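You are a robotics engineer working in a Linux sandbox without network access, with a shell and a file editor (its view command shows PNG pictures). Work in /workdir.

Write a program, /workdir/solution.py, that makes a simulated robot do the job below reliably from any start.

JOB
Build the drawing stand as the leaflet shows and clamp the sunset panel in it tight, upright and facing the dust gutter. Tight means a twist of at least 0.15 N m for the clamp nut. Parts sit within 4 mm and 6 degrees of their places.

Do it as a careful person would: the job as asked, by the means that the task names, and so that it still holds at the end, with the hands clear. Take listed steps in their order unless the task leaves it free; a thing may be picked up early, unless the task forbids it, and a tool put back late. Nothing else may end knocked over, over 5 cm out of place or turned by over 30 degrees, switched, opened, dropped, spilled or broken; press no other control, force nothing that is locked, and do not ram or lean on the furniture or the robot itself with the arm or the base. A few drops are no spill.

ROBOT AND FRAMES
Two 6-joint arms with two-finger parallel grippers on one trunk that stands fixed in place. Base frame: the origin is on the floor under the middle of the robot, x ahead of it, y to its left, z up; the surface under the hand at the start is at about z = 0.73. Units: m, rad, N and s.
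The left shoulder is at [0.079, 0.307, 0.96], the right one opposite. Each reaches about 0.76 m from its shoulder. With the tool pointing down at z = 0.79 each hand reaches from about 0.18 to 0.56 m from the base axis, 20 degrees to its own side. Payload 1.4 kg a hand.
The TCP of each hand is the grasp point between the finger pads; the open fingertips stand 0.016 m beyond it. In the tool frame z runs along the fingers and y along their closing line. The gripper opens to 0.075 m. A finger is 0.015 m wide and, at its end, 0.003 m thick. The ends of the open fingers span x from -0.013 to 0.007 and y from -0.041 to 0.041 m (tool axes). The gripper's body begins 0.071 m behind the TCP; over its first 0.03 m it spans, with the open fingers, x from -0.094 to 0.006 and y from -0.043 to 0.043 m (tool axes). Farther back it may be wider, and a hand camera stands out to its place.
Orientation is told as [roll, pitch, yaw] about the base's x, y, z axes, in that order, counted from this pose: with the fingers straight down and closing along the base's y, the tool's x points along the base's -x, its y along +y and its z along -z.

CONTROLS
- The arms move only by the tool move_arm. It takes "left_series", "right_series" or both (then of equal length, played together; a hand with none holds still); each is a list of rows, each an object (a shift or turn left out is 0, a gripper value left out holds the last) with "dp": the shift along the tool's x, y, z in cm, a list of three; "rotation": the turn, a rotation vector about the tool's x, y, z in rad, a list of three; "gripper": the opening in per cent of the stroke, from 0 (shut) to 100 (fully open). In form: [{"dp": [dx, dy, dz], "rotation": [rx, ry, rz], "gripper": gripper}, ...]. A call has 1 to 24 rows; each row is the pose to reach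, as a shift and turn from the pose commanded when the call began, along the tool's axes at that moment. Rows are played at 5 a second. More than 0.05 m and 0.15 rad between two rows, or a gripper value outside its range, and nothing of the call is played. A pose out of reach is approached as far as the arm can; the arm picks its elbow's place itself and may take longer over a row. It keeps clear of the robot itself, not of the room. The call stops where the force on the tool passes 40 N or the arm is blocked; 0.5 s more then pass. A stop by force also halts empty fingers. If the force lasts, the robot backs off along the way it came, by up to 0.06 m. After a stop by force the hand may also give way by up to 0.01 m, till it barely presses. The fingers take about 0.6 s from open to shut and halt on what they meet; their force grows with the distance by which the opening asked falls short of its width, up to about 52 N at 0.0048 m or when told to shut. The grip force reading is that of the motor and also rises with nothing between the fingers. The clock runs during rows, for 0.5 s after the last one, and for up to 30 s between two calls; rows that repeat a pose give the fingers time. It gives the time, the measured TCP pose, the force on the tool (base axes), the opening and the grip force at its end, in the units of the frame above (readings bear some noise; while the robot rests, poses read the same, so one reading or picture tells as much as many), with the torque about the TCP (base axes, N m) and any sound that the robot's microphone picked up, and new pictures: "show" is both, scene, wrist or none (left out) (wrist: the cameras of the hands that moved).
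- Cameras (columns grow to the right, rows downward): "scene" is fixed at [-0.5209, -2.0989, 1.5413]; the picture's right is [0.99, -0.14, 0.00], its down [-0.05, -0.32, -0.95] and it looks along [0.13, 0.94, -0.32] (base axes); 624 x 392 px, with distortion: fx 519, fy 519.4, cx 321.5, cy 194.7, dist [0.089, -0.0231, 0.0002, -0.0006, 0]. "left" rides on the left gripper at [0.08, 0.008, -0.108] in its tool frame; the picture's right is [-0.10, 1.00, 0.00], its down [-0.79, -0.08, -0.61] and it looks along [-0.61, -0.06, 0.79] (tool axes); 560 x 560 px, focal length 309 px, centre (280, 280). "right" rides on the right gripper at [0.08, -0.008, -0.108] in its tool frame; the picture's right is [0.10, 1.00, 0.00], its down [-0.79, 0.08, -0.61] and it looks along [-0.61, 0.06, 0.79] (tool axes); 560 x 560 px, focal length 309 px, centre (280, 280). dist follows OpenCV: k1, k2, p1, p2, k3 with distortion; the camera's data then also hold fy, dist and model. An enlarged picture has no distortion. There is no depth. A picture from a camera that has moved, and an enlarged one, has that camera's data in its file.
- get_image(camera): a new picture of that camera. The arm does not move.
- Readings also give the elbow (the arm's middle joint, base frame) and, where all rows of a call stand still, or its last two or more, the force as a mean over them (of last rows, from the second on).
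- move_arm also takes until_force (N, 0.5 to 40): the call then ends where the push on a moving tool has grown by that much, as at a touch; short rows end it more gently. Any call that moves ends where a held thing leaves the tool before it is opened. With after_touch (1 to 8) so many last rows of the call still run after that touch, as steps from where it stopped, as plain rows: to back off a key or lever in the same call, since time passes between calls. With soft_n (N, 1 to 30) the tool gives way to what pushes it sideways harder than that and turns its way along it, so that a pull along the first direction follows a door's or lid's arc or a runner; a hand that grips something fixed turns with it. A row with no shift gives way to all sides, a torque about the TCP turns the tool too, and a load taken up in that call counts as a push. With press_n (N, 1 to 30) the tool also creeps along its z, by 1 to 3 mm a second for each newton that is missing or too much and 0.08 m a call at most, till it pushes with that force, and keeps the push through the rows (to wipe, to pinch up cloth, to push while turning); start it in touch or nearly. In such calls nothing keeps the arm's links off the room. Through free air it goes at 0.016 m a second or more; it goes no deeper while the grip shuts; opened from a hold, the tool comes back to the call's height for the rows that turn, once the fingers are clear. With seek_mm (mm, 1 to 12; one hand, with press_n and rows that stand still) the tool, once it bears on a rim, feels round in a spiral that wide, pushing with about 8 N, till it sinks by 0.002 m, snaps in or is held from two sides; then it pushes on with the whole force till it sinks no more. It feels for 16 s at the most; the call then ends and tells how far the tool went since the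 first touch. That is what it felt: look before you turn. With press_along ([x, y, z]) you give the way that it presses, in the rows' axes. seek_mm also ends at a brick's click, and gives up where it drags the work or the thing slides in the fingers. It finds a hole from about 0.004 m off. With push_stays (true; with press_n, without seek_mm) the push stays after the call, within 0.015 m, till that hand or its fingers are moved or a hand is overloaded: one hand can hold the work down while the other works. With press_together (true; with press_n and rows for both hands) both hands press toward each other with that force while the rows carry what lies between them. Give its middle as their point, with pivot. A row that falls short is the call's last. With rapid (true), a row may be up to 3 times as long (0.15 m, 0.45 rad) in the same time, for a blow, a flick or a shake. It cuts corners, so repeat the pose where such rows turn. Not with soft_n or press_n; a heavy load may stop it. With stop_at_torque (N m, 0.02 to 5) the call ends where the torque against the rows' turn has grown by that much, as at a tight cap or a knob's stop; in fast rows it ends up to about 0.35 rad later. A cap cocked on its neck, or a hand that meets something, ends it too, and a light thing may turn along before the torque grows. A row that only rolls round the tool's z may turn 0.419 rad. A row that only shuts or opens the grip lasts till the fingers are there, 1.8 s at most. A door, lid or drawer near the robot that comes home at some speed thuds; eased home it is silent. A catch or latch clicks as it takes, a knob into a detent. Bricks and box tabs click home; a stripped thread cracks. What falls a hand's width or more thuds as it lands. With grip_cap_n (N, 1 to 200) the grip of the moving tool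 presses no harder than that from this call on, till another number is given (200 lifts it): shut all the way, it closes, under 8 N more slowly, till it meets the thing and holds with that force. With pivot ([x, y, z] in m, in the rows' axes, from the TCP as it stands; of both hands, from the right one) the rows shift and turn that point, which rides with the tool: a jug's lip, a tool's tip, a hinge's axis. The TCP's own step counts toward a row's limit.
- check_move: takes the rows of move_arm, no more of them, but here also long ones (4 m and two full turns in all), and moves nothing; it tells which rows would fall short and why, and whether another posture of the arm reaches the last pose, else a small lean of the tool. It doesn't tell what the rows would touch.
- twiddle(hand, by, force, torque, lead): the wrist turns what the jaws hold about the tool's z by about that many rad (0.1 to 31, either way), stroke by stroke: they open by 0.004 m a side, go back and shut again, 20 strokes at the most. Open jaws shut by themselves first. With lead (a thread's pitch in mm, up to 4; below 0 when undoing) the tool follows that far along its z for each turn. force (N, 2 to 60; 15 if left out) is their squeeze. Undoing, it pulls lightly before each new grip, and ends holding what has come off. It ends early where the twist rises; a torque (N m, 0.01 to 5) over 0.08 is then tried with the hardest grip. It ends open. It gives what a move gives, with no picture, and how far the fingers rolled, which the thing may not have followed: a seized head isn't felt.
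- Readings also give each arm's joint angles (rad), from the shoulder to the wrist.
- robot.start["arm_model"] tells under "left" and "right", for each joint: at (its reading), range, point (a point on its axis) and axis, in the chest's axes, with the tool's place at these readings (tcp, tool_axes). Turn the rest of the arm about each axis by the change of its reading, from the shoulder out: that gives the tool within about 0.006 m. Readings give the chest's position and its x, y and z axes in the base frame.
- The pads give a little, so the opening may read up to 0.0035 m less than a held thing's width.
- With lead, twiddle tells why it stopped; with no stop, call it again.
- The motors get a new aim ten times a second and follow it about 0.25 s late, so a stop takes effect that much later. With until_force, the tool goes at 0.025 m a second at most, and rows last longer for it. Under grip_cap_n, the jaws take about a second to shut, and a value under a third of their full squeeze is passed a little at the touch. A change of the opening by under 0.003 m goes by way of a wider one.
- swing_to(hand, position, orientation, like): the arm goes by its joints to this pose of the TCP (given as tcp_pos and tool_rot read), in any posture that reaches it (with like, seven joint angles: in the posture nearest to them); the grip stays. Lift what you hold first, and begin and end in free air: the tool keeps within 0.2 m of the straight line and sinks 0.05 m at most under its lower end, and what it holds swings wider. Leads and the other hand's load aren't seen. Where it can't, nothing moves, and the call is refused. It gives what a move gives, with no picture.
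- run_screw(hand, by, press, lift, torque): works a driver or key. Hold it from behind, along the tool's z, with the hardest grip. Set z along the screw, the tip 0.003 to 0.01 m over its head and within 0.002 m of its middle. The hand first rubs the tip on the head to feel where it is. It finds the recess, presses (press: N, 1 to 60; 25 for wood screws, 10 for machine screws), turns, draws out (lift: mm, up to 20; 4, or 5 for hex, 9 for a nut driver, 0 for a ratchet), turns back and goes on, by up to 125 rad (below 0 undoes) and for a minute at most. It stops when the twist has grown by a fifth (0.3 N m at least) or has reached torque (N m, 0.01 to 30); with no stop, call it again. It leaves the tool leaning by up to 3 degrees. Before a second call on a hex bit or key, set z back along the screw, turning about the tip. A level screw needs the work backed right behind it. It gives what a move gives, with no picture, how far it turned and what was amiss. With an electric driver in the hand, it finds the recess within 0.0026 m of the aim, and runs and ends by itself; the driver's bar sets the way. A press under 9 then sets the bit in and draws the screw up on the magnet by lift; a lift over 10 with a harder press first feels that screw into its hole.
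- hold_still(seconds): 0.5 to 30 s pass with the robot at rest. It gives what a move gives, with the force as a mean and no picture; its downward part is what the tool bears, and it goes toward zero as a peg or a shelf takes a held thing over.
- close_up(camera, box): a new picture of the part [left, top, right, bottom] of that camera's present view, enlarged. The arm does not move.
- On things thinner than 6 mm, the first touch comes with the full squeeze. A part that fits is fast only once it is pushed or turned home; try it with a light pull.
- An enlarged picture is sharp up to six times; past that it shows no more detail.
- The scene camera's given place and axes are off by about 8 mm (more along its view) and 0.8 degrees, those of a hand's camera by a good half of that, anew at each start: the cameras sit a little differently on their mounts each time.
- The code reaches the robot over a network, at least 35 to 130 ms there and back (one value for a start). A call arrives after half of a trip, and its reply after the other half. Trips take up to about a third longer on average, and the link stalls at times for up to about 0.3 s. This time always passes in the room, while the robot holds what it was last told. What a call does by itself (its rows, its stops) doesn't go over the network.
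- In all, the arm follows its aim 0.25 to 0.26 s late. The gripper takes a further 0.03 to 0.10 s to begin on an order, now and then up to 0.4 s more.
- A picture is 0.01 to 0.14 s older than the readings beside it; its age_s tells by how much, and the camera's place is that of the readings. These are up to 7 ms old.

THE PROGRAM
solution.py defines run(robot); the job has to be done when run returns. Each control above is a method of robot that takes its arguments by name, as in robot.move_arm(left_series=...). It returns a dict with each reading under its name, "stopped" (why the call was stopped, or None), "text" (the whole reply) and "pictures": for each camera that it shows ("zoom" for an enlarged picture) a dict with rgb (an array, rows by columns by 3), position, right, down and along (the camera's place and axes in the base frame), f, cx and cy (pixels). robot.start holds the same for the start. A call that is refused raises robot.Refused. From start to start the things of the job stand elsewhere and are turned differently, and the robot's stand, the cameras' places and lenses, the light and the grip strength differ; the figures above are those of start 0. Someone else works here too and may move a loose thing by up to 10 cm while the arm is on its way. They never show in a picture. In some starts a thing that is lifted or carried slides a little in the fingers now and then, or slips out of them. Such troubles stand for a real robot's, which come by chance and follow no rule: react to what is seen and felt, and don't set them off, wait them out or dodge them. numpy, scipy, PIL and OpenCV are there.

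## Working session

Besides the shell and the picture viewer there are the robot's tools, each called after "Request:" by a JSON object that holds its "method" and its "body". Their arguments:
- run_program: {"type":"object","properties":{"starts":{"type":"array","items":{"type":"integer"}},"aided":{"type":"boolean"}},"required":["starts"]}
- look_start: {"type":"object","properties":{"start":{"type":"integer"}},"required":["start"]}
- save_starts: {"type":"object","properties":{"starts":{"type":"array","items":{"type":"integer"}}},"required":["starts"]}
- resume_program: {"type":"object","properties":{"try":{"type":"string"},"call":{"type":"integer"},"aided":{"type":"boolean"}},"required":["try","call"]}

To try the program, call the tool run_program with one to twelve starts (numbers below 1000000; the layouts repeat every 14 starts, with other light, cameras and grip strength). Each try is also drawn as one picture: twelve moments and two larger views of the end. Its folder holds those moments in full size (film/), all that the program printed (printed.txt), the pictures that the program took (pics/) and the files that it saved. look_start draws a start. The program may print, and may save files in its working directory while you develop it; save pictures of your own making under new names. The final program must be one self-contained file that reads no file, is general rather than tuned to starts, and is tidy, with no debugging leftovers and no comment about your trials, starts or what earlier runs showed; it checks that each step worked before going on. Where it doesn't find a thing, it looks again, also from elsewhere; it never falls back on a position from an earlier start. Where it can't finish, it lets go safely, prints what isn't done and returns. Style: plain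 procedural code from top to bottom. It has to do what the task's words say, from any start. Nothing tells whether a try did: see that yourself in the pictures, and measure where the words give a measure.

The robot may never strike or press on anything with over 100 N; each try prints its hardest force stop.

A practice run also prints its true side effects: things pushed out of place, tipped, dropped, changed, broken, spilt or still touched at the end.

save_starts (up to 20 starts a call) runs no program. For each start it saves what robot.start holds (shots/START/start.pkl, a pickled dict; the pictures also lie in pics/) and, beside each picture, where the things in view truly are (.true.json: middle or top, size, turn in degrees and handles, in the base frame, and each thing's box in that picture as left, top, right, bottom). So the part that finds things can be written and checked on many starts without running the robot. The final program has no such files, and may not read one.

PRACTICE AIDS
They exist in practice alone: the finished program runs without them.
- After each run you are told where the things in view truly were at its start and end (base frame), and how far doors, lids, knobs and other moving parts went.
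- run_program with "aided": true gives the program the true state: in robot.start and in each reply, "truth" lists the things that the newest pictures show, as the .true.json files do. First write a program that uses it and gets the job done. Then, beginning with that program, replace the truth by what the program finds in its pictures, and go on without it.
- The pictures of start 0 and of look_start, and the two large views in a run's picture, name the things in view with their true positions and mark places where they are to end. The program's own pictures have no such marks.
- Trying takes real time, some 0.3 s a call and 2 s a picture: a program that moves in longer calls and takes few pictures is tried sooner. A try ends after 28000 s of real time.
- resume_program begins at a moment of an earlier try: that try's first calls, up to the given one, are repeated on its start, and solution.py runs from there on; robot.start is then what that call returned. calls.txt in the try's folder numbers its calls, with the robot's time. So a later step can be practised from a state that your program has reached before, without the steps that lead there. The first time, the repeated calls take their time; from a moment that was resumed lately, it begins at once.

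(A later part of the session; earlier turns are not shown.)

```bash
cd /workdir && cat src/p1_frames.py src/p2_models.py src/p3_filter.py
```

```text
"""Build the drawing stand and clamp the sunset panel in it.

The hand cameras find the parts by their outlines and follow them by their edges. One Kalman filter holds the
places of all parts and the errors of both arms, so each picture also calibrates the arm that took it.
Poses are 4 x 4 matrices, small motions are twists (shift, then rotation vector), lengths are metres.
"""
import itertools
import math
from types import SimpleNamespace

import cv2
import numpy as np
from scipy.sparse.csgraph import dijkstra
from scipy.spatial.transform import Rotation

PI = math.pi
MM = 1e-3
TABLE_Z = 0.73
BOARD_Z = 0.739
X, Y, Z = 0, 1, 2
inv = np.linalg.inv
norm = np.linalg.norm


class Failed(Exception):
    """A step did not work out."""


# ---------------------------------------------------------------- frames

def frame(position=(0, 0, 0), rotation=np.eye(3)):
    position = np.asarray(position, float)
    T = np.zeros(np.broadcast_shapes(position.shape[:-1], rotation.shape[:-2]) + (4, 4))
    T[..., :3, :3], T[..., :3, 3], T[..., 3, 3] = rotation, position, 1
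    return T


def shift(x=0.0, y=0.0, z=0.0):
    return frame(np.stack(np.broadcast_arrays(x, y, z), -1))


def turn(axis, angle):
    T = np.tile(np.eye(4), np.shape(angle) + (1, 1))
    i, j = (axis + 1) % 3, (axis + 2) % 3
    T[..., i, i] = T[..., j, j] = np.cos(angle)
    T[..., j, i] = np.sin(angle)
    T[..., i, j] = -T[..., j, i]
    return T


def twist(x):
    x = np.array(x, float)
    return frame(x[..., :3], Rotation.from_rotvec(x[..., 3:]).as_matrix())


def untwist(T):
    return np.concatenate([T[..., :3, 3], Rotation.from_matrix(T[..., :3, :3]).as_rotvec()], -1)


def adjoint(T):
    """The matrix that takes a twist from the frame T to the frame in which T is given."""
    R = T[:3, :3]
    return np.block([[R, np.cross(T[:3, 3], R.T).T], [np.zeros((3, 3)), R]])


def apply(T, points):
    return points @ np.swapaxes(T[..., :3, :3], -1, -2) + T[..., None, :3, 3]


def heading(T):
    return math.atan2(T[1, 0], T[0, 0])


def wrap(angle):
    return (angle + PI) % (2 * PI) - PI


def between(A, B, count):
    """Poses on the straight way from A (left out) to B."""
    return A @ twist(np.arange(1, count + 1)[:, None] / count * untwist(inv(A) @ B))


# ---------------------------------------------------------------- arms

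DOWN = turn(Y, PI)
JOINT_AXES = (Z, Y, Y, Y, Z, X)
LINKS = (shift(), shift(0.02), shift(z=0.264), shift(0.245, 0, 0.06), shift(0.074), shift())
FLANGE = shift(0.1663, 0, -0.044) @ turn(Y, PI / 2)
JOINT_LOW = np.array([-2.0, -1.536, -1.536, -1.536, -1.536, -2.059])
JOINT_HIGH = np.array([2.0, 2.059, 1.483, 1.536, 1.536, 2.059])
LINK_MASSES = ((1, 1.4, (0, 0, 0.13)), (2, 1.0, (0.12, 0, 0.05)), (3, 0.47, (0.06, 0, 0)),
               (4, 0.4, (0.02, 0, 0)), (5, 0.6, (0.08, 0, -0.02)))
JOINT_GIVE = np.array([0, 0.8, 0.4, 5.5, 7, 0]) * 1e-3
JOINT_SLACK = np.array([0, 0.6, 0.6, 1.6, 1.7, 0]) * 1e-3


def chain(root, angles):
    """Frames of the six links and, last, of the tool."""
    frames = [root]
    for j in range(6):
        frames.append(frames[-1] @ LINKS[j] @ turn(JOINT_AXES[j], angles[..., j]))
    return frames[1:] + [frames[-1] @ FLANGE]


def solve_chain(root, T):
    """Joint angles for tool poses, and how much farther the arm could stretch."""
    T = inv(root) @ T @ inv(FLANGE)
    x, y, z = T[..., 0, 3], T[..., 1, 3], T[..., 2, 3]
    swing = np.arctan2(y, x)
    M = turn(Z, -swing) @ T
    pitch = np.arctan2(-M[..., 2, 0], M[..., 0, 0])
    out, up = np.hypot(x, y) - 0.02 - 0.074 * np.cos(pitch), z + 0.074 * np.sin(pitch)
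    span, upper, fore = np.hypot(out, up), 0.264, math.hypot(0.245, 0.06)
    bend = np.arccos(np.clip((span ** 2 - upper ** 2 - fore ** 2) / (2 * upper * fore), -1, 1))
    shoulder = np.arctan2(out, up) - np.arctan2(fore * np.sin(bend), upper + fore * np.cos(bend))
    elbow = bend - math.atan2(0.245, 0.06)
    angles = [swing, shoulder, elbow, pitch - shoulder - elbow, np.arcsin(np.clip(M[..., 1, 0], -1, 1)),
              np.arctan2(-M[..., 1, 2], M[..., 1, 1])]
    return np.stack(angles, -1), upper + fore - span


def sag(angles):
    """How far the arm's weight bends each joint beyond its reading."""
    frames, torque = chain(np.eye(4), angles), np.zeros(angles.shape)
    for link, mass, middle in LINK_MASSES:
        at = frames[link][..., :3, :3] @ middle + frames[link][..., :3, 3]
        for j in range(link + 1):
            arm, axis = at - frames[j][..., :3, 3], frames[j][..., :3, JOINT_AXES[j]]
            torque[..., j] += 9.81 * mass * (axis[..., 1] * arm[..., 0] - axis[..., 0] * arm[..., 1])
    return torque * JOINT_GIVE + np.tanh(torque / 0.05) * JOINT_SLACK


def true_chain(hand, joints=None):
    """Where the links truly are at these joint readings."""
    joints = hand.joints if joints is None else joints
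    return chain(hand.root, joints + hand.zero + hand.play + sag(joints))


def tool_pose(hand):
    return true_chain(hand)[6]


def camera_pose(hand):
    return tool_pose(hand) @ hand.mount


def joints_for(hand, T):
    """Joint readings at which the tool truly is at T, and the room left to the nearest limit."""
    angles, slack = solve_chain(hand.root, T)
    joints = angles - hand.zero - hand.play
    joints = joints - sag(joints)
    room = np.minimum(np.minimum(joints, angles) - JOINT_LOW, JOINT_HIGH - np.maximum(joints, angles)).min(-1)
    return joints, np.minimum(room, 10 * slack)


# ---------------------------------------------------------------- shapes of the things (mm)
# An edge sample is a point, its edge's direction, for the outline of a round thing the signed radius, and a weight:
# the edges on which a thing stands blur into its shadow and count for little.

def line(a, b, count):
    a, b = np.array(a, float), np.array(b, float)
    t = np.arange(1, count + 1)[:, None] / (count + 1)
    return np.c_[a + t * (b - a), np.tile((b - a) / norm(b - a), (count, 1)), 0 * t, 0 * t + (0.15 if a[2] == b[2] == 0 else 1)]


def rectangle(x0, x1, y0, y1, z, nx, ny):
    return np.vstack([line((x0, y, z), (x1, y, z), nx) for y in (y0, y1)]
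                     + [line((x, y0, z), (x, y1, z), ny) for x in (x0, x1)])


def cuboid(box, nx, ny, nz):
    return np.vstack([rectangle(*box[:4], z, nx, ny) for z in box[4:]]
                     + [line((x, y, box[4]), (x, y, box[5]), nz) for x in box[:2] for y in box[2:4]])


def circle(x, y, z, radius, count):
    a = np.arange(count) * 2 * PI / count
    return np.c_[x + radius * np.cos(a), y + radius * np.sin(a), z + 0 * a, -np.sin(a), np.cos(a), 0 * a, 0 * a, 1 + 0 * a]


def rod(x, y, z0, z1, radius, count):
    return np.vstack([line((x, y, z0), (x, y, z1), count) + [0, 0, 0, 0, 0, 0, r, 0] for r in (-radius, radius)])


def carve(box, pockets):
    """Boxes that fill a box but for its pockets (x0, x1, y0, y1, floor)."""
    xs = sorted({*box[0:2], *(v for p in pockets for v in p[0:2])})
    ys = sorted({*box[2:4], *(v for p in pockets for v in p[2:4])})
    boxes = []
    for y0, y1 in zip(ys, ys[1:]):
        for x0, x1 in zip(xs, xs[1:]):
            top = min([box[5]] + [p[4] for p in pockets if p[0] <= x0 < p[1] and p[2] <= y0 < p[3]])
            if boxes and boxes[-1][1:] == [x0, y0, y1, box[4], top]:
                boxes[-1][1] = x1
            elif top > box[4]:
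                boxes.append([x0, x1, y0, y1, box[4], top])
    return boxes


def shape(edges, boxes):
    boxes = np.array(boxes, float).reshape(-1, 3, 2) * MM
    return SimpleNamespace(edges=np.vstack(edges) * [MM, MM, MM, 1, 1, 1, MM, 1], boxes=boxes,
                           bounds=np.c_[boxes[:, :, 0].min(0), boxes[:, :, 1].max(0)])


def base_shape():
    body, recess = [-120, 120, -65, 65, 0, 30], [-101.2, 101.2, -53.2, -16.8, 25.5]
    mortises = [[x - 9.5, x + 9.5, 34.5, 45.5, 8] for x in (-70, 70)]
    edges = [cuboid(body, 30, 18, 5), rectangle(*recess[:4], 30, 24, 6), rectangle(*recess, 12, 3)]
    edges += [rectangle(*m[:4], 30, 7, 5) for m in mortises] + [rod(x, 5, 30, 40, 3, 4) for x in (-80, 80)]
    return shape(edges, carve(body, mortises + [recess]) + [[x - 2, x + 2, 3, 7, 30, 44] for x in (-80, 80)])


def post_shape():
    body = [-12.85, 12.85, -8.9, 8.9, -75, 75]
    edges = [cuboid(body, 7, 5, 24)]
    for s in (-1, 1):
        edges += [line((x, y, 75 * s), (x, y, 93.5 * s), 5) for x in (-9, 9) for y in (-5, 5)]
        edges.append(rectangle(-7.5, 7.5, -3.5, 3.5, 95 * s, 5, 2))
    return shape(edges, [body, [-9, 9, -5, 5, -93.5, 93.5], [-7.5, 7.5, -3.5, 3.5, -95, 95]])


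def ledge_shape():
    body, groove = [-100, 100, -18, 18, 0, 24], [-92.2, 92.2, 6.45, 13.55, 8.5]
    edges = [cuboid(body, 28, 8, 5), rectangle(*groove[:4], 24, 26, 2)]
    return shape(edges + [circle(x, -7, 24, 3.6, 12) for x in (-80, 80)], carve(body, [groove]))


def gutter_shape():
    body = [-100, 100, -17, 17, 0, 20]
    return shape([cuboid(body, 36, 8, 4)], [body])


def rail_shape():
    body, mortises = [-95, 95, -11, 11, 0, 22], [[x - 9.5, x + 9.5, -5.5, 5.5, 0] for x in (-70, 70)]
    edges = [cuboid(body, 30, 6, 6), rod(0, 0, 22, 45, 3, 8)] + [rectangle(*m[:4], 22, 6, 4) for m in mortises]
    return shape(edges, carve(body, mortises) + [[-2, 2, -2, 2, 22, 47]])


def panel_shape():
    body = [-90, 90, -3, 3, 0, 163]
    return shape([cuboid(body, 30, 0, 30)], [body])


def clamp_shape():
    plate = [-25, 25, -26.5, 26.5, 12, 22]
    edges = [rectangle(*plate[:4], 22, 14, 14), rectangle(*plate[:4], 0, 14, 0), circle(0, 7.6, 22, 3.7, 14)]
    edges += [line((x, y, 0), (x, y, 22), 6) for x in plate[:2] for y in plate[2:4]]
    edges += [line((x, -10, 12), (x, 18, 12), 8) for x in plate[:2]]
    return shape(edges, [plate, [-25, 25, -26.5, -23.5, 0, 12], [-25, 25, 21.5, 26.5, 0, 12]])


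def nut_shape():
    edges = [circle(0, 0, 14, 13.2, 24), circle(0, 0, 14, 4.2, 12), circle(0, 0, 4, 13.5, 24), circle(0, 0, 0, 9.2, 16),
             rod(0, 0, 4, 14, 13.7, 4)]
    corners = 12.8 * np.exp(1j * np.radians([15, 30, 45, 60, 75]))
    return shape(edges, [[-c.real, c.real, -c.imag, c.imag, 4, 14] for c in corners] + [[-8, 8, -4, 4, 0, 4], [-4, 4, -8, 8, 0, 4]])


def block_shape():
    body = [-70, 70, -35, 35, 0, 28]
    return shape([cuboid(body, 24, 12, 6)], carve(body, [[-70, 70, -3.5, 3.5, 8]]))


def board_shape():
    """Only the near half of the drawing board is used; its frame lies in the middle of its front edge."""
    edges = [line((-370, 0, z), (370, 0, z), 80) for z in (0, 9)] + [line((x, 0, 9), (x, 260, 9), 30) for x in (-370, 370)]
    return shape(edges, [[-370, 370, 0, 490, 0, 9]])


FINGER_Z = np.array([16, 11, 5, -3, -11, -22, -35, -47, -60])
FINGER_BACK = np.interp(-FINGER_Z, [-16, -5, 37, 52], [-5, -15.5, -54, -94])
FINGER_THICK = np.interp(-FINGER_Z, [-16, -7, 0, 11, 47], [3, 4.4, 5.5, 7.5, 22])


def finger_edges(width):
    """The outline of both fingers as their camera sees it, in the tool's frame."""
    half, edges = width / 2 / MM, []
    for s in (-1, 1):
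        edges += [line((5.3, s * (half + 4.4), 6.8), (5.5, s * (half + 7.45), -11.2), 8),
                  line((5.5, s * (half + 7.45), -11.2), (5.9, s * (half + 22.2), -47.2), 16),
                  line((6.7, s * (half + 0.5), 13.55), (6.7, s * (half + 2.5), 13.55), 4),
                  line((-15.45, s * half, 4.8), (-53.85, s * (half + 2.6), -37.2), 20)]
    return np.vstack(edges) * [MM, MM, MM, 1, 1, 1, MM, 1]


def gripper_boxes(width):
    half, boxes = width / 2 / MM, [[-94, 6, -60, 60, -88, -60]]
    for k, s in itertools.product(range(1, len(FINGER_Z)), (-1, 1)):
        boxes.append([FINGER_BACK[k], 7, *sorted((s * half, s * (half + FINGER_THICK[k]))), FINGER_Z[k], FINGER_Z[k - 1]])
    return np.array(boxes).reshape(-1, 3, 2) * MM


SHAPES = {"base": base_shape(), "post 1": post_shape(), "post 2": post_shape(), "ledge": ledge_shape(),
          "gutter": gutter_shape(), "rail": rail_shape(), "panel": panel_shape(), "clamp": clamp_shape(),
          "nut": nut_shape(), "block": block_shape(), "board": board_shape()}
# The turns that leave a thing as it was, and how the things rest that do not lie on their underside.
SYMMETRIES = {kind: turn(Z, np.arange(count) * 2 * PI / count) for kind, count in
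              dict(base=1, ledge=1, gutter=2, rail=2, panel=1, clamp=1, nut=24, block=2, board=1).items()}
SYMMETRIES["post"] = np.array([np.eye(4), turn(X, PI), turn(Y, PI), turn(Z, PI)])
RESTING = {"post": shift(z=0.009) @ turn(X, PI / 2), "panel": shift(z=0.008)}


# ---------------------------------------------------------------- what is known, and how surely
# A hand has 24 states: the place of its root, its joints' zeros, their play, and its camera's mount.
# A thing has 6: its pose, in the frame of what carries it (a hand, another thing, or None for the room).
# The trust in a thing's pose falls below zero when pictures that should show it there do not.

ROOT_DOUBT = [0.015, 0.006, 0.003, 0.005, 0.007, 0.002]
ZERO_DOUBT = [0.012, 0.012, 0.012, 0.055, 0.035, 0.04]
PLAY_DOUBT = np.array([0.0026, 0.0016, 0.0016, 0.003, 0.003, 0.003])
PLAY_RENEWAL = np.array([1.5, 0.2, 0.1, 0.05, 0.05, 0.05])
MOUNT_DOUBT = [0.005, 0.005, 0.005, 0.006, 0.006, 0.006]
FULL_TRUST = 0.5
ROOT_OFFSET = shift(z=0.005) @ turn(Y, -0.006)


def read_pose(reading, name):
    return frame(reading[name + "_tcp_pos"], Rotation.from_euler("xyz", reading[name + "_tool_rot"]).as_matrix()) @ DOWN


def picture_pose(picture):
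    axes = np.c_[picture["right"], picture["down"], picture["along"]]
    return frame(picture["position"], Rotation.from_matrix(axes).as_matrix())


def new_world(robot):
    start, hands, things = robot.start, [], {}
    for name, side in (("left", 1), ("right", -1)):
        shoulder, tool = shift(0.06, 0.3 * side, 0.96), read_pose(start, name)
        mount = inv(tool) @ picture_pose(start["pictures"][name])
        hands.append(SimpleNamespace(
            name=name, side=side, at=24 * len(hands), shoulder=shoulder, root=shoulder @ ROOT_OFFSET,
            zero=np.zeros(6), play=np.zeros(6), given_mount=mount, mount=mount, aim=tool, sees_fingers=False,
            joints=solve_chain(shoulder, tool)[0], width=start[name + "_grip_width"]))
    for name, form in SHAPES.items():
        things[name] = SimpleNamespace(name=name, kind=name.split()[0], shape=form, at=48 + 6 * len(things),
                                       pose=None, carrier=None, trust=0.0)
    doubt = np.r_[np.tile(np.r_[ROOT_DOUBT, ZERO_DOUBT, PLAY_DOUBT, MOUNT_DOUBT], 2), np.ones(6 * len(things))]
    return SimpleNamespace(robot=robot, reading=start, hands=hands, things=things, cov=np.diag(doubt ** 2),
                           random=np.random.default_rng(0), nut_twist=0.0)


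def known(w):
    return [thing for thing in w.things.values() if is_known(thing)]


def is_known(item):
    return item is None or is_hand(item) or (item.pose is not None and is_known(item.carrier))


def other_hand(w, hand):
    return w.hands[hand is w.hands[0]]


def is_hand(carrier):
    return hasattr(carrier, "joints")


def place_of(item):
    """The pose in the room of a thing, of a hand's tool, or of the room itself (None)."""
    if item is None:
        return np.eye(4)
    return tool_pose(item) if is_hand(item) else place_of(item.carrier) @ item.pose


def sensitivity(w, item):
    """How the states move a thing or a tool, as twists in the room's frame."""
    if item is None:
        return np.zeros((6, len(w.cov)))
    if is_hand(item):
        J = sensitivity(w, None)
        axes = np.array([adjoint(F)[:, 3 + axis] for F, axis in zip(true_chain(item), JOINT_AXES)]).T
        J[:, item.at:item.at + 18] = np.c_[adjoint(item.root), axes, axes]
    else:
        J = sensitivity(w, item.carrier)
        J[:, item.at:item.at + 6] = adjoint(place_of(item))
    return J


def as_seen(w, hand, item):
    """The pose of a thing or tool in a hand's camera, and how the states move it there, in its own axes."""
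    T, camera = place_of(item), camera_pose(hand)
    J = sensitivity(w, item) - sensitivity(w, hand)
    J[:, hand.at + 18:hand.at + 24] -= adjoint(camera)
    return inv(camera) @ T, adjoint(inv(T)) @ J


def learn(w, G, change, information):
    """Kalman step: a measurement with this information has changed the estimate of G times the states."""
    gain = w.cov @ G.T
    spread = G @ gain
    step = gain @ np.linalg.solve(spread, change)
    w.cov = w.cov - gain @ np.linalg.solve(np.eye(len(G)) + information @ spread, information) @ gain.T
    w.cov = (w.cov + w.cov.T) / 2
    for hand in w.hands:
        root, zero, play, mount = step[hand.at:hand.at + 24].reshape(4, 6)
        hand.root, hand.mount = hand.root @ twist(root), hand.mount @ twist(mount)
        hand.zero, hand.play = hand.zero + zero, hand.play + play
    for thing in known(w):
        thing.pose = thing.pose @ twist(step[thing.at:thing.at + 6])


def add_doubt(w, thing, doubt, about=None):
    """The thing may have moved by about this much, in the frame `about` (else the room's axes at its middle)."""
    T = place_of(thing)
    if about is None:
        about = frame(apply(T, thing.shape.bounds.mean(1)[None])[0])
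    A = adjoint(inv(T) @ about) * doubt
    w.cov[thing.at:thing.at + 6, thing.at:thing.at + 6] += A @ A.T


def assume(w, thing, carrier, T, doubt, about=None):
    """Start afresh with a thing: it is at T in the room and moves with the carrier."""
    thing.carrier, thing.pose, thing.trust = carrier, inv(place_of(carrier)) @ T, FULL_TRUST
    w.cov[thing.at:thing.at + 6] = w.cov[:, thing.at:thing.at + 6] = 0
    add_doubt(w, thing, doubt, about)


def note_joints(w, hand, joints):
    """Take in an arm's joint readings; a joint that has moved settles anew within its play."""
    moved = abs(joints - hand.joints).sum()
    keep = np.exp(-moved / 1.5 - PLAY_RENEWAL * min(moved / 0.02, 1))
    play = slice(hand.at + 12, hand.at + 18)
    w.cov[play] *= keep[:, None]
    w.cov[:, play] *= keep
    w.cov[play, play] += np.diag((1 - keep ** 2) * PLAY_DOUBT ** 2)
    hand.joints, hand.play = joints, hand.play * keep


def recall(w, postures):
    """Set the arms, in thought only, to these joint readings."""
    for hand, joints in zip(w.hands, postures):
        note_joints(w, hand, joints)


def snapshot(w):
    return w.cov.copy(), [(item, dict(vars(item))) for item in (*w.hands, *w.things.values())]


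def roll_back(w, state):
    w.cov = state[0].copy()
    for item, values in state[1]:
        vars(item).update(values)
```

```bash
cd /workdir && cat src/p4_edges.py src/p5_motion.py
```

```text
# ---------------------------------------------------------------- following things by their edges

DIRECTIONS = 12
EDGE_NOISE = 0.3
SHAPE_NOISE = 0.0002
INDEPENDENT_EDGES = 40


def new_view(w, hand, picture):
    """Gradients and edge pixels of a picture and, for each direction, the distance (quarter pixels) to such an edge."""
    light = cv2.GaussianBlur((picture["rgb"].astype(np.float32) / 255) ** 2.2, (0, 0), 0.7)
    gx, gy = (cv2.Scharr(351 * (light + 0.004) ** 0.227, -1, k, 1 - k) / 2 for k in (1, 0))
    edge = cv2.Canny(gx.astype(np.int16), gy.astype(np.int16), 40, 70, L2gradient=True) > 0
    angle = np.arctan2(*(cv2.blur(product.sum(2), (3, 3)) for product in (2 * gx * gy, gx * gx - gy * gy))) / 2
    distance = []
    for k in range(DIRECTIONS):
        alike = edge & (abs((angle * DIRECTIONS / PI - k + DIRECTIONS / 2) % DIRECTIONS - DIRECTIONS / 2) < 1.2)
        distance.append(np.minimum(4 * cv2.distanceTransform((~alike).astype(np.uint8), cv2.DIST_L2, 3), 255))
    pixels = np.argwhere(edge)[:, ::-1]
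    return SimpleNamespace(hand=hand, postures=[h.joints for h in w.hands], picture=picture, f=picture["f"], size=len(light),
                           centre=np.array([picture["cx"], picture["cy"]]) - 0.5, distance=np.array(distance, np.uint8),
                           edge_pixels=np.stack([pixels, pixels + np.c_[-np.sin(angle[edge]), np.cos(angle[edge])]], 1),
                           gradients=[cv2.Scharr(light, -1, k, 1 - k) / 32 for k in (1, 0)],
                           gain=80 * (cv2.GaussianBlur(light, (0, 0), 1.5) + 0.004) ** -0.773,
                           tint=np.median(tints(picture["rgb"][::8, ::8]), (0, 1)))


def tints(rgb):
    """The logarithms of red and of green over blue."""
    return np.log((rgb[..., :2] + 4.0) / (rgb[..., 2:] + 4.0))


def sector_of(normals):
    return np.rint(np.arctan2(normals[..., 1], normals[..., 0]) * DIRECTIONS / PI).astype(int) % DIRECTIONS


def project(view, points):
    return view.f * points[..., :2] / np.maximum(points[..., 2:], 0.01) + view.centre


def pixel_of(view, uv):
    """Rows and columns for picture points, kept inside the picture."""
    uv = np.clip(uv + 0.5, 0, view.size - 1).astype(int)
    return uv[..., 1], uv[..., 0]


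def hidden_by(points, T, boxes, margin):
    """Which points (camera frame) lie behind the boxes of a thing at T (camera frame)."""
    eye = inv(T)[:3, 3]
    rays = (points @ T[:3, :3])[:, None] + 1e-12
    t0, t1 = (boxes[:, :, 0] - margin - eye) / rays, (boxes[:, :, 1] + margin - eye) / rays
    enter, leave = np.minimum(t0, t1).max(2), np.maximum(t0, t1).min(2)
    reach = 1 - 3 * max(margin, 0) / norm(points, axis=1)[:, None]
    return ((enter < leave) & (enter < reach) & (leave > 0)).any(1)


def sight_blockers(w, hand, item):
    """Everything but the item that may hide it from the hand's camera, as poses with boxes."""
    to_camera = inv(camera_pose(hand))
    blockers = [(to_camera @ place_of(t), t.shape.boxes) for t in known(w) if t is not item]
    blockers += [(to_camera @ tool_pose(h), gripper_boxes(h.width)) for h in w.hands]
    return blockers + [(to_camera, PLATFORM)]


def in_sight(view, points, blockers):
    uv = project(view, points)
    seen = (points[:, 2] > 0.03) & (uv > 4).all(1) & (uv < view.size - 5).all(1)
    for T, boxes in blockers:
        seen[seen] = ~hidden_by(points[seen], T, boxes, 0.0007)
    return seen


def visible_edges(view, form, T, blockers):
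    """Points and weighted directions (the thing's frame) of the edge samples in sight with the thing at T."""
    points, along, radius = form.edges[:, :3], form.edges[:, 3:6], form.edges[:, 6:7]
    rays = points - inv(T)[:3, 3]
    across = np.cross(rays / norm(rays, axis=1)[:, None], along)
    points = points + radius * across / (norm(across, axis=1)[:, None] + 1e-9)
    seen = in_sight(view, apply(T, points), blockers) & (norm(across, axis=1) > 0.25)
    seen[seen] = ~hidden_by(apply(T, points[seen]), T, form.boxes, -0.0001)
    return points[seen], (along * form.edges[:, 7:])[seen]


def edge_normals(view, T, points, along):
    uv = project(view, apply(T, points))
    step = project(view, apply(T, points + 1e-4 * along)) - uv
    return uv, step[..., ::-1] * [-1, 1] / (norm(step, axis=-1)[..., None] + 1e-12)


def find_edges(view, uv, normals, radius):
    """How far along each normal the likeliest edge lies, and how clear it is (0 to 1)."""
    steps, tangents = np.arange(-radius - 1, radius + 1.1, 0.5), normals[:, ::-1] * [1, -1]
    across, along, gain = 0, 0, view.gain[pixel_of(view, uv)][:, None] / 3
    for side in (-1.2, 0, 1.2):
        at = ((uv + side * tangents)[:, None] + steps[:, None] * normals[:, None]).astype(np.float32)
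        gx, gy = (cv2.remap(g, at, None, cv2.INTER_CUBIC) * gain for g in view.gradients)
        across = across + gx * normals[:, None, :1] + gy * normals[:, None, 1:]
        along = along + gx * tangents[:, None, :1] + gy * tangents[:, None, 1:]
    across, along = norm(across, axis=2), norm(along, axis=2)[:, 1:-1]
    before, peak, after, steps = across[:, :-2], across[:, 1:-1], across[:, 2:], steps[1:-1]
    merit = (peak >= before) * (peak > after) * (peak > 2.5) * (peak > 2 * along) * np.sqrt(peak)
    merit = merit * np.exp(-0.5 * (steps / (0.6 * radius)) ** 2)
    best = np.arange(len(uv)), merit.argmax(1)
    before, peak, after = before[best], peak[best], after[best]
    fine = np.clip(0.25 * (before - after) / (before - 2 * peak + after - 1e-9), -0.5, 0.5)
    return steps[best[1]] + fine, (merit[best] > 0) * peak / (peak + 6)


def edge_jacobian(view, T, points, normals):
    seen = apply(T, points)
    depth = seen[:, 2:]
    pull = view.f / depth * np.c_[normals, -(normals * seen[:, :2]).sum(1)[:, None] / depth] @ T[:3, :3]
    return np.c_[pull, np.cross(points, pull)]


def edge_weights(J, along):
    """The information in each sample: the picture and the shape both err, and neighbouring samples err alike."""
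    noise = EDGE_NOISE ** 2 + (SHAPE_NOISE * norm(J[:, :3], axis=1)) ** 2
    return norm(along, axis=1) * min(0.5, INDEPENDENT_EDGES / len(J)) / noise


def refine_pose(view, form, expected, spread, change, blockers):
    """Pull a shape onto the nearest edges, starting at `expected` changed by a twist."""
    prior = inv(spread)
    for k, radius in enumerate((4, 3, 2, 2)):
        T = expected @ twist(change)
        if k % 2 == 0:
            points, along = visible_edges(view, form, T, blockers)
        if len(points) < 15:
            return None
        uv, normals = edge_normals(view, T, points, along)
        offset, clarity = find_edges(view, uv, normals, radius)
        found = uv + offset[:, None] * normals
        for _ in range(3):
            miss = ((found - project(view, apply(T, points))) * normals).sum(1)
            J = edge_jacobian(view, T, points, normals)
            off = miss / np.hypot(1, 2 * SHAPE_NOISE * norm(J[:, :3], axis=1))
            weight = clarity / (1 + (off / (0.3 * radius)) ** 2) ** 2 * edge_weights(J, along)
            information = J.T @ (J * weight[:, None])
            T = T @ twist(np.linalg.solve(information + prior, J.T @ (weight * miss) - prior @ change))
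            change = untwist(inv(expected) @ T)
    match = (np.sqrt(clarity) * np.exp(-0.5 * (off / 0.7) ** 2)).mean()
    surprise, met = change @ prior @ change, (abs(off) < 0.9) & (clarity > 0)
    crossing = (abs(along) < 0.7) * norm(along, axis=1)[:, None]
    return SimpleNamespace(change=change, information=information, count=len(points), surprise=surprise, share=met.mean(),
                           support=((met @ crossing + 2) / (crossing.sum(0) + 3)).min(), merit=match - 0.004 * surprise)


def likely_changes(w, view, points, along, expected, spread):
    """A few twists, within the spread, that bring edge samples near to edges: a swarm that narrows step by step."""
    pick = w.random.permutation(len(points))[:90]
    points, along = points[pick], along[pick]
    root = np.linalg.cholesky(spread)
    effect = edge_jacobian(view, expected, points, edge_normals(view, expected, points, along)[1]) @ root
    _, pixels, axes = np.linalg.svd(effect / math.sqrt(len(points)), full_matrices=False)
    root, blur = root @ axes.T, pixels[0] / 2
    swarm = w.random.normal(size=(int(np.clip(120 * pixels[1], 200, 2500)), 6)) * 1.3
    while blur > 0.5:
        uv, normals = edge_normals(view, expected @ twist(swarm @ root.T), points, along)
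        distance = view.distance[(sector_of(normals), *pixel_of(view, uv))] / 4
        merit = (1 / (1 + (distance / max(blur, 1.2)) ** 2)).mean(1) - 0.003 * (swarm ** 2).sum(1)
        ranked, leaders = swarm[np.argsort(-merit)], []
        while len(ranked) and len(leaders) < 16:
            leaders.append(ranked[0])
            ranked = ranked[norm((ranked - ranked[0]) * pixels, axis=1) > max(0.7 * blur, 1.5)]
        blur *= 0.62
        if blur <= 0.5:
            return list(np.array(leaders[:3]) @ root.T)
        parents = np.array(leaders)[(len(leaders) * w.random.random(min(len(swarm), 900)) ** 2).astype(int)]
        swarm = np.r_[leaders, parents + w.random.normal(size=parents.shape) * np.minimum(0.6, blur / pixels)]
    return []


def fit_shape(w, view, form, expected, spread, blockers):
    """The best fit of a shape that is expected at a pose in the camera with this covariance, or None."""
    points, along = visible_edges(view, form, expected, blockers)
    if len(points) < 15:
        return None
    starts = [np.zeros(6)] + likely_changes(w, view, points, along, expected, spread)
    fits = [refine_pose(view, form, expected, spread, change, blockers) for change in starts]
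    return max((fit for fit in fits if fit), key=lambda fit: fit.merit, default=None)


def fit_thing(w, view, thing):
    expected, G = as_seen(w, view.hand, thing)
    fit = fit_shape(w, view, thing.shape, expected, G @ w.cov @ G.T, sight_blockers(w, view.hand, thing))
    if fit:
        fit.G = G
    return fit


def follow_fingers(w, view):
    """Learn from the fingers' outline how the camera sits on the hand. Tells whether it was clear."""
    expected, G = as_seen(w, view.hand, view.hand)
    form = SimpleNamespace(edges=finger_edges(view.hand.width), boxes=np.zeros((0, 3, 2)))
    fit = fit_shape(w, view, form, expected, G @ w.cov @ G.T, [])
    if fit is None or fit.share < 0.6:
        return False
    learn(w, G, fit.change, fit.information)
    return True


# ---------------------------------------------------------------- keeping clear

PLATFORM = np.array([[[-0.2, 0.185], [-0.42, 0.42], [0.83, 0.89]]])
TABLE = np.array([[[-1, 2], [-2, 2], [0, TABLE_Z]]])
# In the drawing board's frame: the leaflet that stands on it, and the other kit with its leaflet beside it.
NEIGHBOURS = np.array([[-340, 100, 278 + 24 * k, 480, 0, 80 + 66 * k] for k in range(4)]
                      + [[-1200, -425, 20, 400, 0, 55], [-1200, -590, 0, 400, 0, 170], [-1200, -430, 260, 480, 0, 280]]
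                      ).reshape(-1, 3, 2) * MM
# Balls (x, y, z, radius) that cover the links, by link.
ARM_BALLS = {1: np.array([[0, 0, z, 45] for z in (70, 140, 210, 264)]) * MM,
             2: np.array([[x, 0, min(x, 60), 40] for x in (50, 100, 150, 200, 245)]) * MM,
             3: np.array([[37, 0, 30, 36], [74, 0, 0, 36], [74, 0, 60, 40]]) * MM,
             6: np.array([[-44, 0, z, 33] for z in (-100, -130, -160, -185)]
                         + [[x, y, -76, 17] for x in (-79, -56, -32, -9) for y in (-44, -15, 15, 44)]
                         + [[x, 0, -119, 15] for x in (0, 30, 60)] + [[87, y, -119, 19] for y in (-8, 8)]) * MM}
FINGER_BALLS = np.array([[x, thick / 2, min(z, 14.5), thick / 2] for z, back, thick in zip(FINGER_Z, FINGER_BACK, FINGER_THICK)
                         for x in np.linspace(back + thick / 2, 7 - thick / 2, 3)]) * MM
ARMS_GAP = 0.015


def finger_balls(width):
    finger = FINGER_BALLS + [0, width / 2, 0, 0]
    return np.r_[finger, finger * [1, -1, 1, 1]]


def thing_balls(thing):
    """Points all through a thing, as balls without size."""
    axes = [np.linspace(low, high, int((high - low) / 0.03) + 2) for low, high in thing.shape.bounds]
    return np.array(list(itertools.product(*axes, [0.0])))


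def moved_balls(T, balls):
    middles = apply(T, balls[:, :3])
    return np.concatenate([middles, np.broadcast_to(balls[:, 3:], middles.shape[:-1] + (1,))], -1)


def arm_balls(hand, joints, width, load=None):
    frames = true_chain(hand, joints)
    parts = [moved_balls(frames[link], balls) for link, balls in ARM_BALLS.items()]
    parts.append(moved_balls(frames[6], finger_balls(width)))
    if load:
        parts.append(moved_balls(frames[6] @ load.pose, thing_balls(load)))
    return np.concatenate(parts, -2)


def box_distance(points, boxes):
    beyond = abs(points[..., None, :] - boxes.mean(2)) - np.ptp(boxes, axis=2) / 2
    return (norm(np.maximum(beyond, 0), axis=-1) + np.minimum(beyond.max(-1), 0)).min(-1)


def gap_to(balls, solids):
    """The least distance of each set of balls from solids (poses with boxes); beyond 5 cm it is only a bound."""
    least = np.ones(balls.shape[:-2])
    for T, boxes in solids:
        points = (balls[..., :3] - T[:3, 3]) @ T[:3, :3]
        gap = box_distance(points, np.c_[boxes[:, :, 0].min(0), boxes[:, :, 1].max(0)][None]) - balls[..., 3]
        near = gap < 0.05
        if len(boxes) > 1 and near.any():
            gap[near] = box_distance(points[near], boxes) - balls[..., 3][near]
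        least = np.minimum(least, gap.min(-1))
    return least


def gap_between(balls, others):
    apart = norm(balls[..., :, None, :3] - others[..., None, :, :3], axis=-1)
    return (apart - balls[..., :, None, 3] - others[..., None, :, 3]).min((-1, -2))


def held_by(w, hand):
    return next((thing for thing in known(w) if thing.carrier is hand), None)


def solids(w, without=()):
    """All that stands still, but for the things with these names."""
    found = [(np.eye(4), PLATFORM), (np.eye(4), TABLE)]
    found += [(place_of(t), t.shape.boxes) for t in known(w) if not is_hand(t.carrier) and t.name not in without]
    if w.things["board"].pose is not None:
        found.append((place_of(w.things["board"]), NEIGHBOURS))
    return found


def clearance(w, hand, joints):
    """How far the arm, with what it holds, keeps from everything at each row of joint readings."""
    other = other_hand(w, hand)
    balls = arm_balls(hand, joints, hand.width, held_by(w, hand))
    others = arm_balls(other, other.joints, other.width, held_by(w, other))
    return np.minimum(gap_to(balls, solids(w)), gap_between(balls, others) - ARMS_GAP)


JOINT_LEVER = np.array([0.45, 0.45, 0.4, 0.25, 0.2, 0.13])


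def free_route(w, hand, goal, gap):
    """Postures, from the present one to the goal, between which the joints can turn evenly and keep the gap; or None."""
    ends = np.array([hand.joints, goal])
    end_gaps = clearance(w, hand, ends) - 0.002
    tools = true_chain(hand, ends)[6]
    raised = [shift(z=up) @ T @ shift(z=-back) for T in tools for up in (0, 0.04, 0.09, 0.15, 0.21) for back in (0, 0.06, 0.12)]
    raised, room = joints_for(hand, np.array(raised))
    near = np.repeat(raised, 3, 0) + w.random.normal(size=(3 * len(raised), 6)) * 0.15
    far = ends[0] + w.random.random((90, 1)) * (ends[1] - ends[0]) + w.random.normal([0, -0.3, -0.2, 0, 0, 0], 0.4, (90, 6))
    spare = np.r_[raised[room > 0], np.clip(np.r_[near, far], JOINT_LOW + 0.15, JOINT_HIGH - 0.15)]
    nodes = np.r_[ends, spare[clearance(w, hand, spare) > min(gap, *end_gaps)]]
    length = norm((nodes[:, None] - nodes) * JOINT_LEVER, axis=2)
    cost, passed = length + 0.05, set()

    def blocked(way):
        from_ends = norm((way[:, None] - ends) * JOINT_LEVER, axis=2)
        return (clearance(w, hand, way) < np.minimum(gap, (end_gaps + 0.05 * from_ends).min(1))).any()

    for _ in range(400):
        before = dijkstra(cost, indices=1, return_predecessors=True)[1]
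        if before[0] < 0:
            break
        route = [0]
        while route[-1] != 1:
            route.append(before[route[-1]])
        for i, j in zip(route, route[1:]):
            way = np.linspace(nodes[i], nodes[j], int(length[i, j] / 0.012) + 4)
            if (i, j) not in passed and (blocked(way[2::5]) or blocked(way)):
                cost[[i, j]] *= 1.02
                cost[:, [i, j]] *= 1.02
                cost[i, j] = cost[j, i] = 0
                break
            passed.add((i, j))
        else:
            return nodes[route]
    return None


# ---------------------------------------------------------------- moving

STROKE = 0.075
STIFFNESS = np.array([300, 300, 250, 14, 14, 11])
SHAKE = np.outer([1, -0.85, 0.7, -0.55, 0.4, -0.2, 0], [3, 5, -6, 14, -14, 12]) * 1e-3


def take_reading(w, reading):
    w.reading = reading
    for hand in w.hands:
        note_joints(w, hand, solve_chain(hand.shoulder, read_pose(reading, hand.name))[0])
        hand.width = reading[hand.name + "_grip_width"]


def check_holds(w):
    for hand in w.hands:
        thing = held_by(w, hand)
        if thing and hand.width < 0.0015:
            thing.pose, thing.carrier, thing.trust = None, None, -1.0
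            raise Failed(f"the {thing.name} slipped out of the fingers")


def aimed_joints(hand):
    return solve_chain(hand.shoulder, hand.aim)[0]


def aimed_pose(hand):
    """Where the tool would truly be if nothing held it back."""
    return true_chain(hand, aimed_joints(hand))[6]


def play(w, moves, opening=None, **options):
    """Play rows of joint readings, given as (hand, rows) pairs of equal length. Tells why it stopped, or None."""
    for first in range(0, len(moves[0][1]), 24):
        series, aims = {}, {}
        for hand, rows in moves:
            aims[hand.name] = chain(hand.shoulder, np.array(rows[first:first + 24]))[6]
            grip = {} if opening is None else {"gripper": float(np.clip(100 * opening / STROKE, 0, 100))}
            series[hand.name + "_series"] = [{"dp": (100 * x[:3]).tolist(), "rotation": x[3:].tolist(), **grip}
                                             for x in untwist(inv(hand.aim) @ aims[hand.name])]
        take_reading(w, w.robot.move_arm(**series, **options))
        for hand, _ in moves:
            hand.aim = read_pose(w.reading, hand.name) if w.reading["stopped"] else aims[hand.name][-1]
        if w.reading["stopped"]:
            break
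    check_holds(w)
    return w.reading["stopped"]


def evenly(hand, postures, pace):
    """Rows through these postures, starting at the present aim, with the tool moving `pace` metres a row at most."""
    rows = [aimed_joints(hand)]
    for goal in postures:
        fine = chain(hand.shoulder, np.linspace(rows[-1], goal, 9))[6]
        steps = untwist(inv(fine[:-1]) @ fine[1:])
        longest = 8 * max(norm(steps[:, :3], axis=1).max(), norm(steps[:, 3:], axis=1).max() / 3)
        rows += list(np.linspace(rows[-1], goal, int(longest / pace) + 2)[1:])
    return rows[1:]


def go_through(w, hand, postures, pace, exactly=False, opening=None):
    """Move through free air. To end exactly, a dying shake frees the joints from their friction."""
    rows = evenly(hand, postures, pace)
    stopped = play(w, [(hand, rows + list(rows[-1] + SHAKE if exactly else []))], opening)
    off = untwist(inv(hand.aim) @ read_pose(w.reading, hand.name))
    if exactly or norm(off[:3]) > 0.004 or norm(off[3:]) > 0.025:
        hand.aim = hand.aim @ twist(off * (0.6 if norm(off[:3]) < 0.002 else 1))
    if stopped or norm(off[:3]) > 0.02 or norm(off[3:]) > 0.1:
        raise Failed(f"the {hand.name} arm did not get there ({stopped or 'it fell short'})")


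def travel(w, hand, joints, opening=None):
    """Go to a posture by a way that touches nothing."""
    if norm((joints - hand.joints) * JOINT_LEVER) > 0.003:
        routes = (free_route(w, hand, joints, gap) for gap in (0.015, 0.01, 0.005))
        route = next((route for route in routes if route is not None), None)
        if route is None:
            raise Failed(f"the {hand.name} arm has no free way")
        go_through(w, hand, route[1:], 0.03 if held_by(w, hand) else 0.043)
    if opening is not None and abs(opening - hand.width) > 0.002:
        set_grip(w, hand, opening)


def postures_for(hand, poses):
    joints, room = joints_for(hand, np.array(poses))
    if room.min() < -0.02:
        raise Failed(f"a pose is out of the {hand.name} arm's reach")
    return joints


def straight(A, B):
    step = untwist(inv(A) @ B)
    return between(A, B, int(max(norm(step[:3]) / 0.02, norm(step[3:]) / 0.1)) + 1)


def glide(w, hand, T, pace=0.02, exactly=False, opening=None):
    """Take the tool straight to the pose T."""
    go_through(w, hand, postures_for(hand, straight(tool_pose(hand), T)), pace, exactly, opening)


def settle(w, hand, T, points, tolerance):
    """Correct the tool by its readings until these points (tool frame) are where they would be with it at T."""
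    for _ in range(10):
        miss = (apply(tool_pose(hand), points) - apply(T, points)) * [1, 1, 0.6]
        if norm(miss, axis=1).max() < tolerance:
            break
        glide(w, hand, T, 0.008, True)
        tolerance *= 1.08


def press_through(w, hand, rows, **options):
    """Play rows whether or not something holds the tool back. A tremor keeps the joints free."""
    tremor = 0.6 * SHAKE[0] * (-1) ** np.arange(len(rows))[:, None]
    tremor[-1] = 0
    return play(w, [(hand, rows + tremor)], **options)


def bearing(hand, poses, point, forces):
    """Rows that hold the tool at these poses while a point of it (tool frame) bears on something with these forces."""
    rows = postures_for(hand, poses)
    frames = true_chain(hand, rows)
    at = frames[6][:, :3, :3] @ point + frames[6][:, :3, 3]
    torques = [(F[:, :3, axis] * np.cross(at - F[:, :3, 3], forces)).sum(1) for F, axis in zip(frames, JOINT_AXES)]
    return rows + np.transpose(torques) / STIFFNESS


def set_grip(w, hand, opening, **options):
    play(w, [(hand, [aimed_joints(hand)])], opening, **options)


def park(w, hand):
    travel(w, hand, np.array([0.35 * hand.side, -0.35, 0.2, 1.25, 0, 0]), None if held_by(w, hand) else STROKE)
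```

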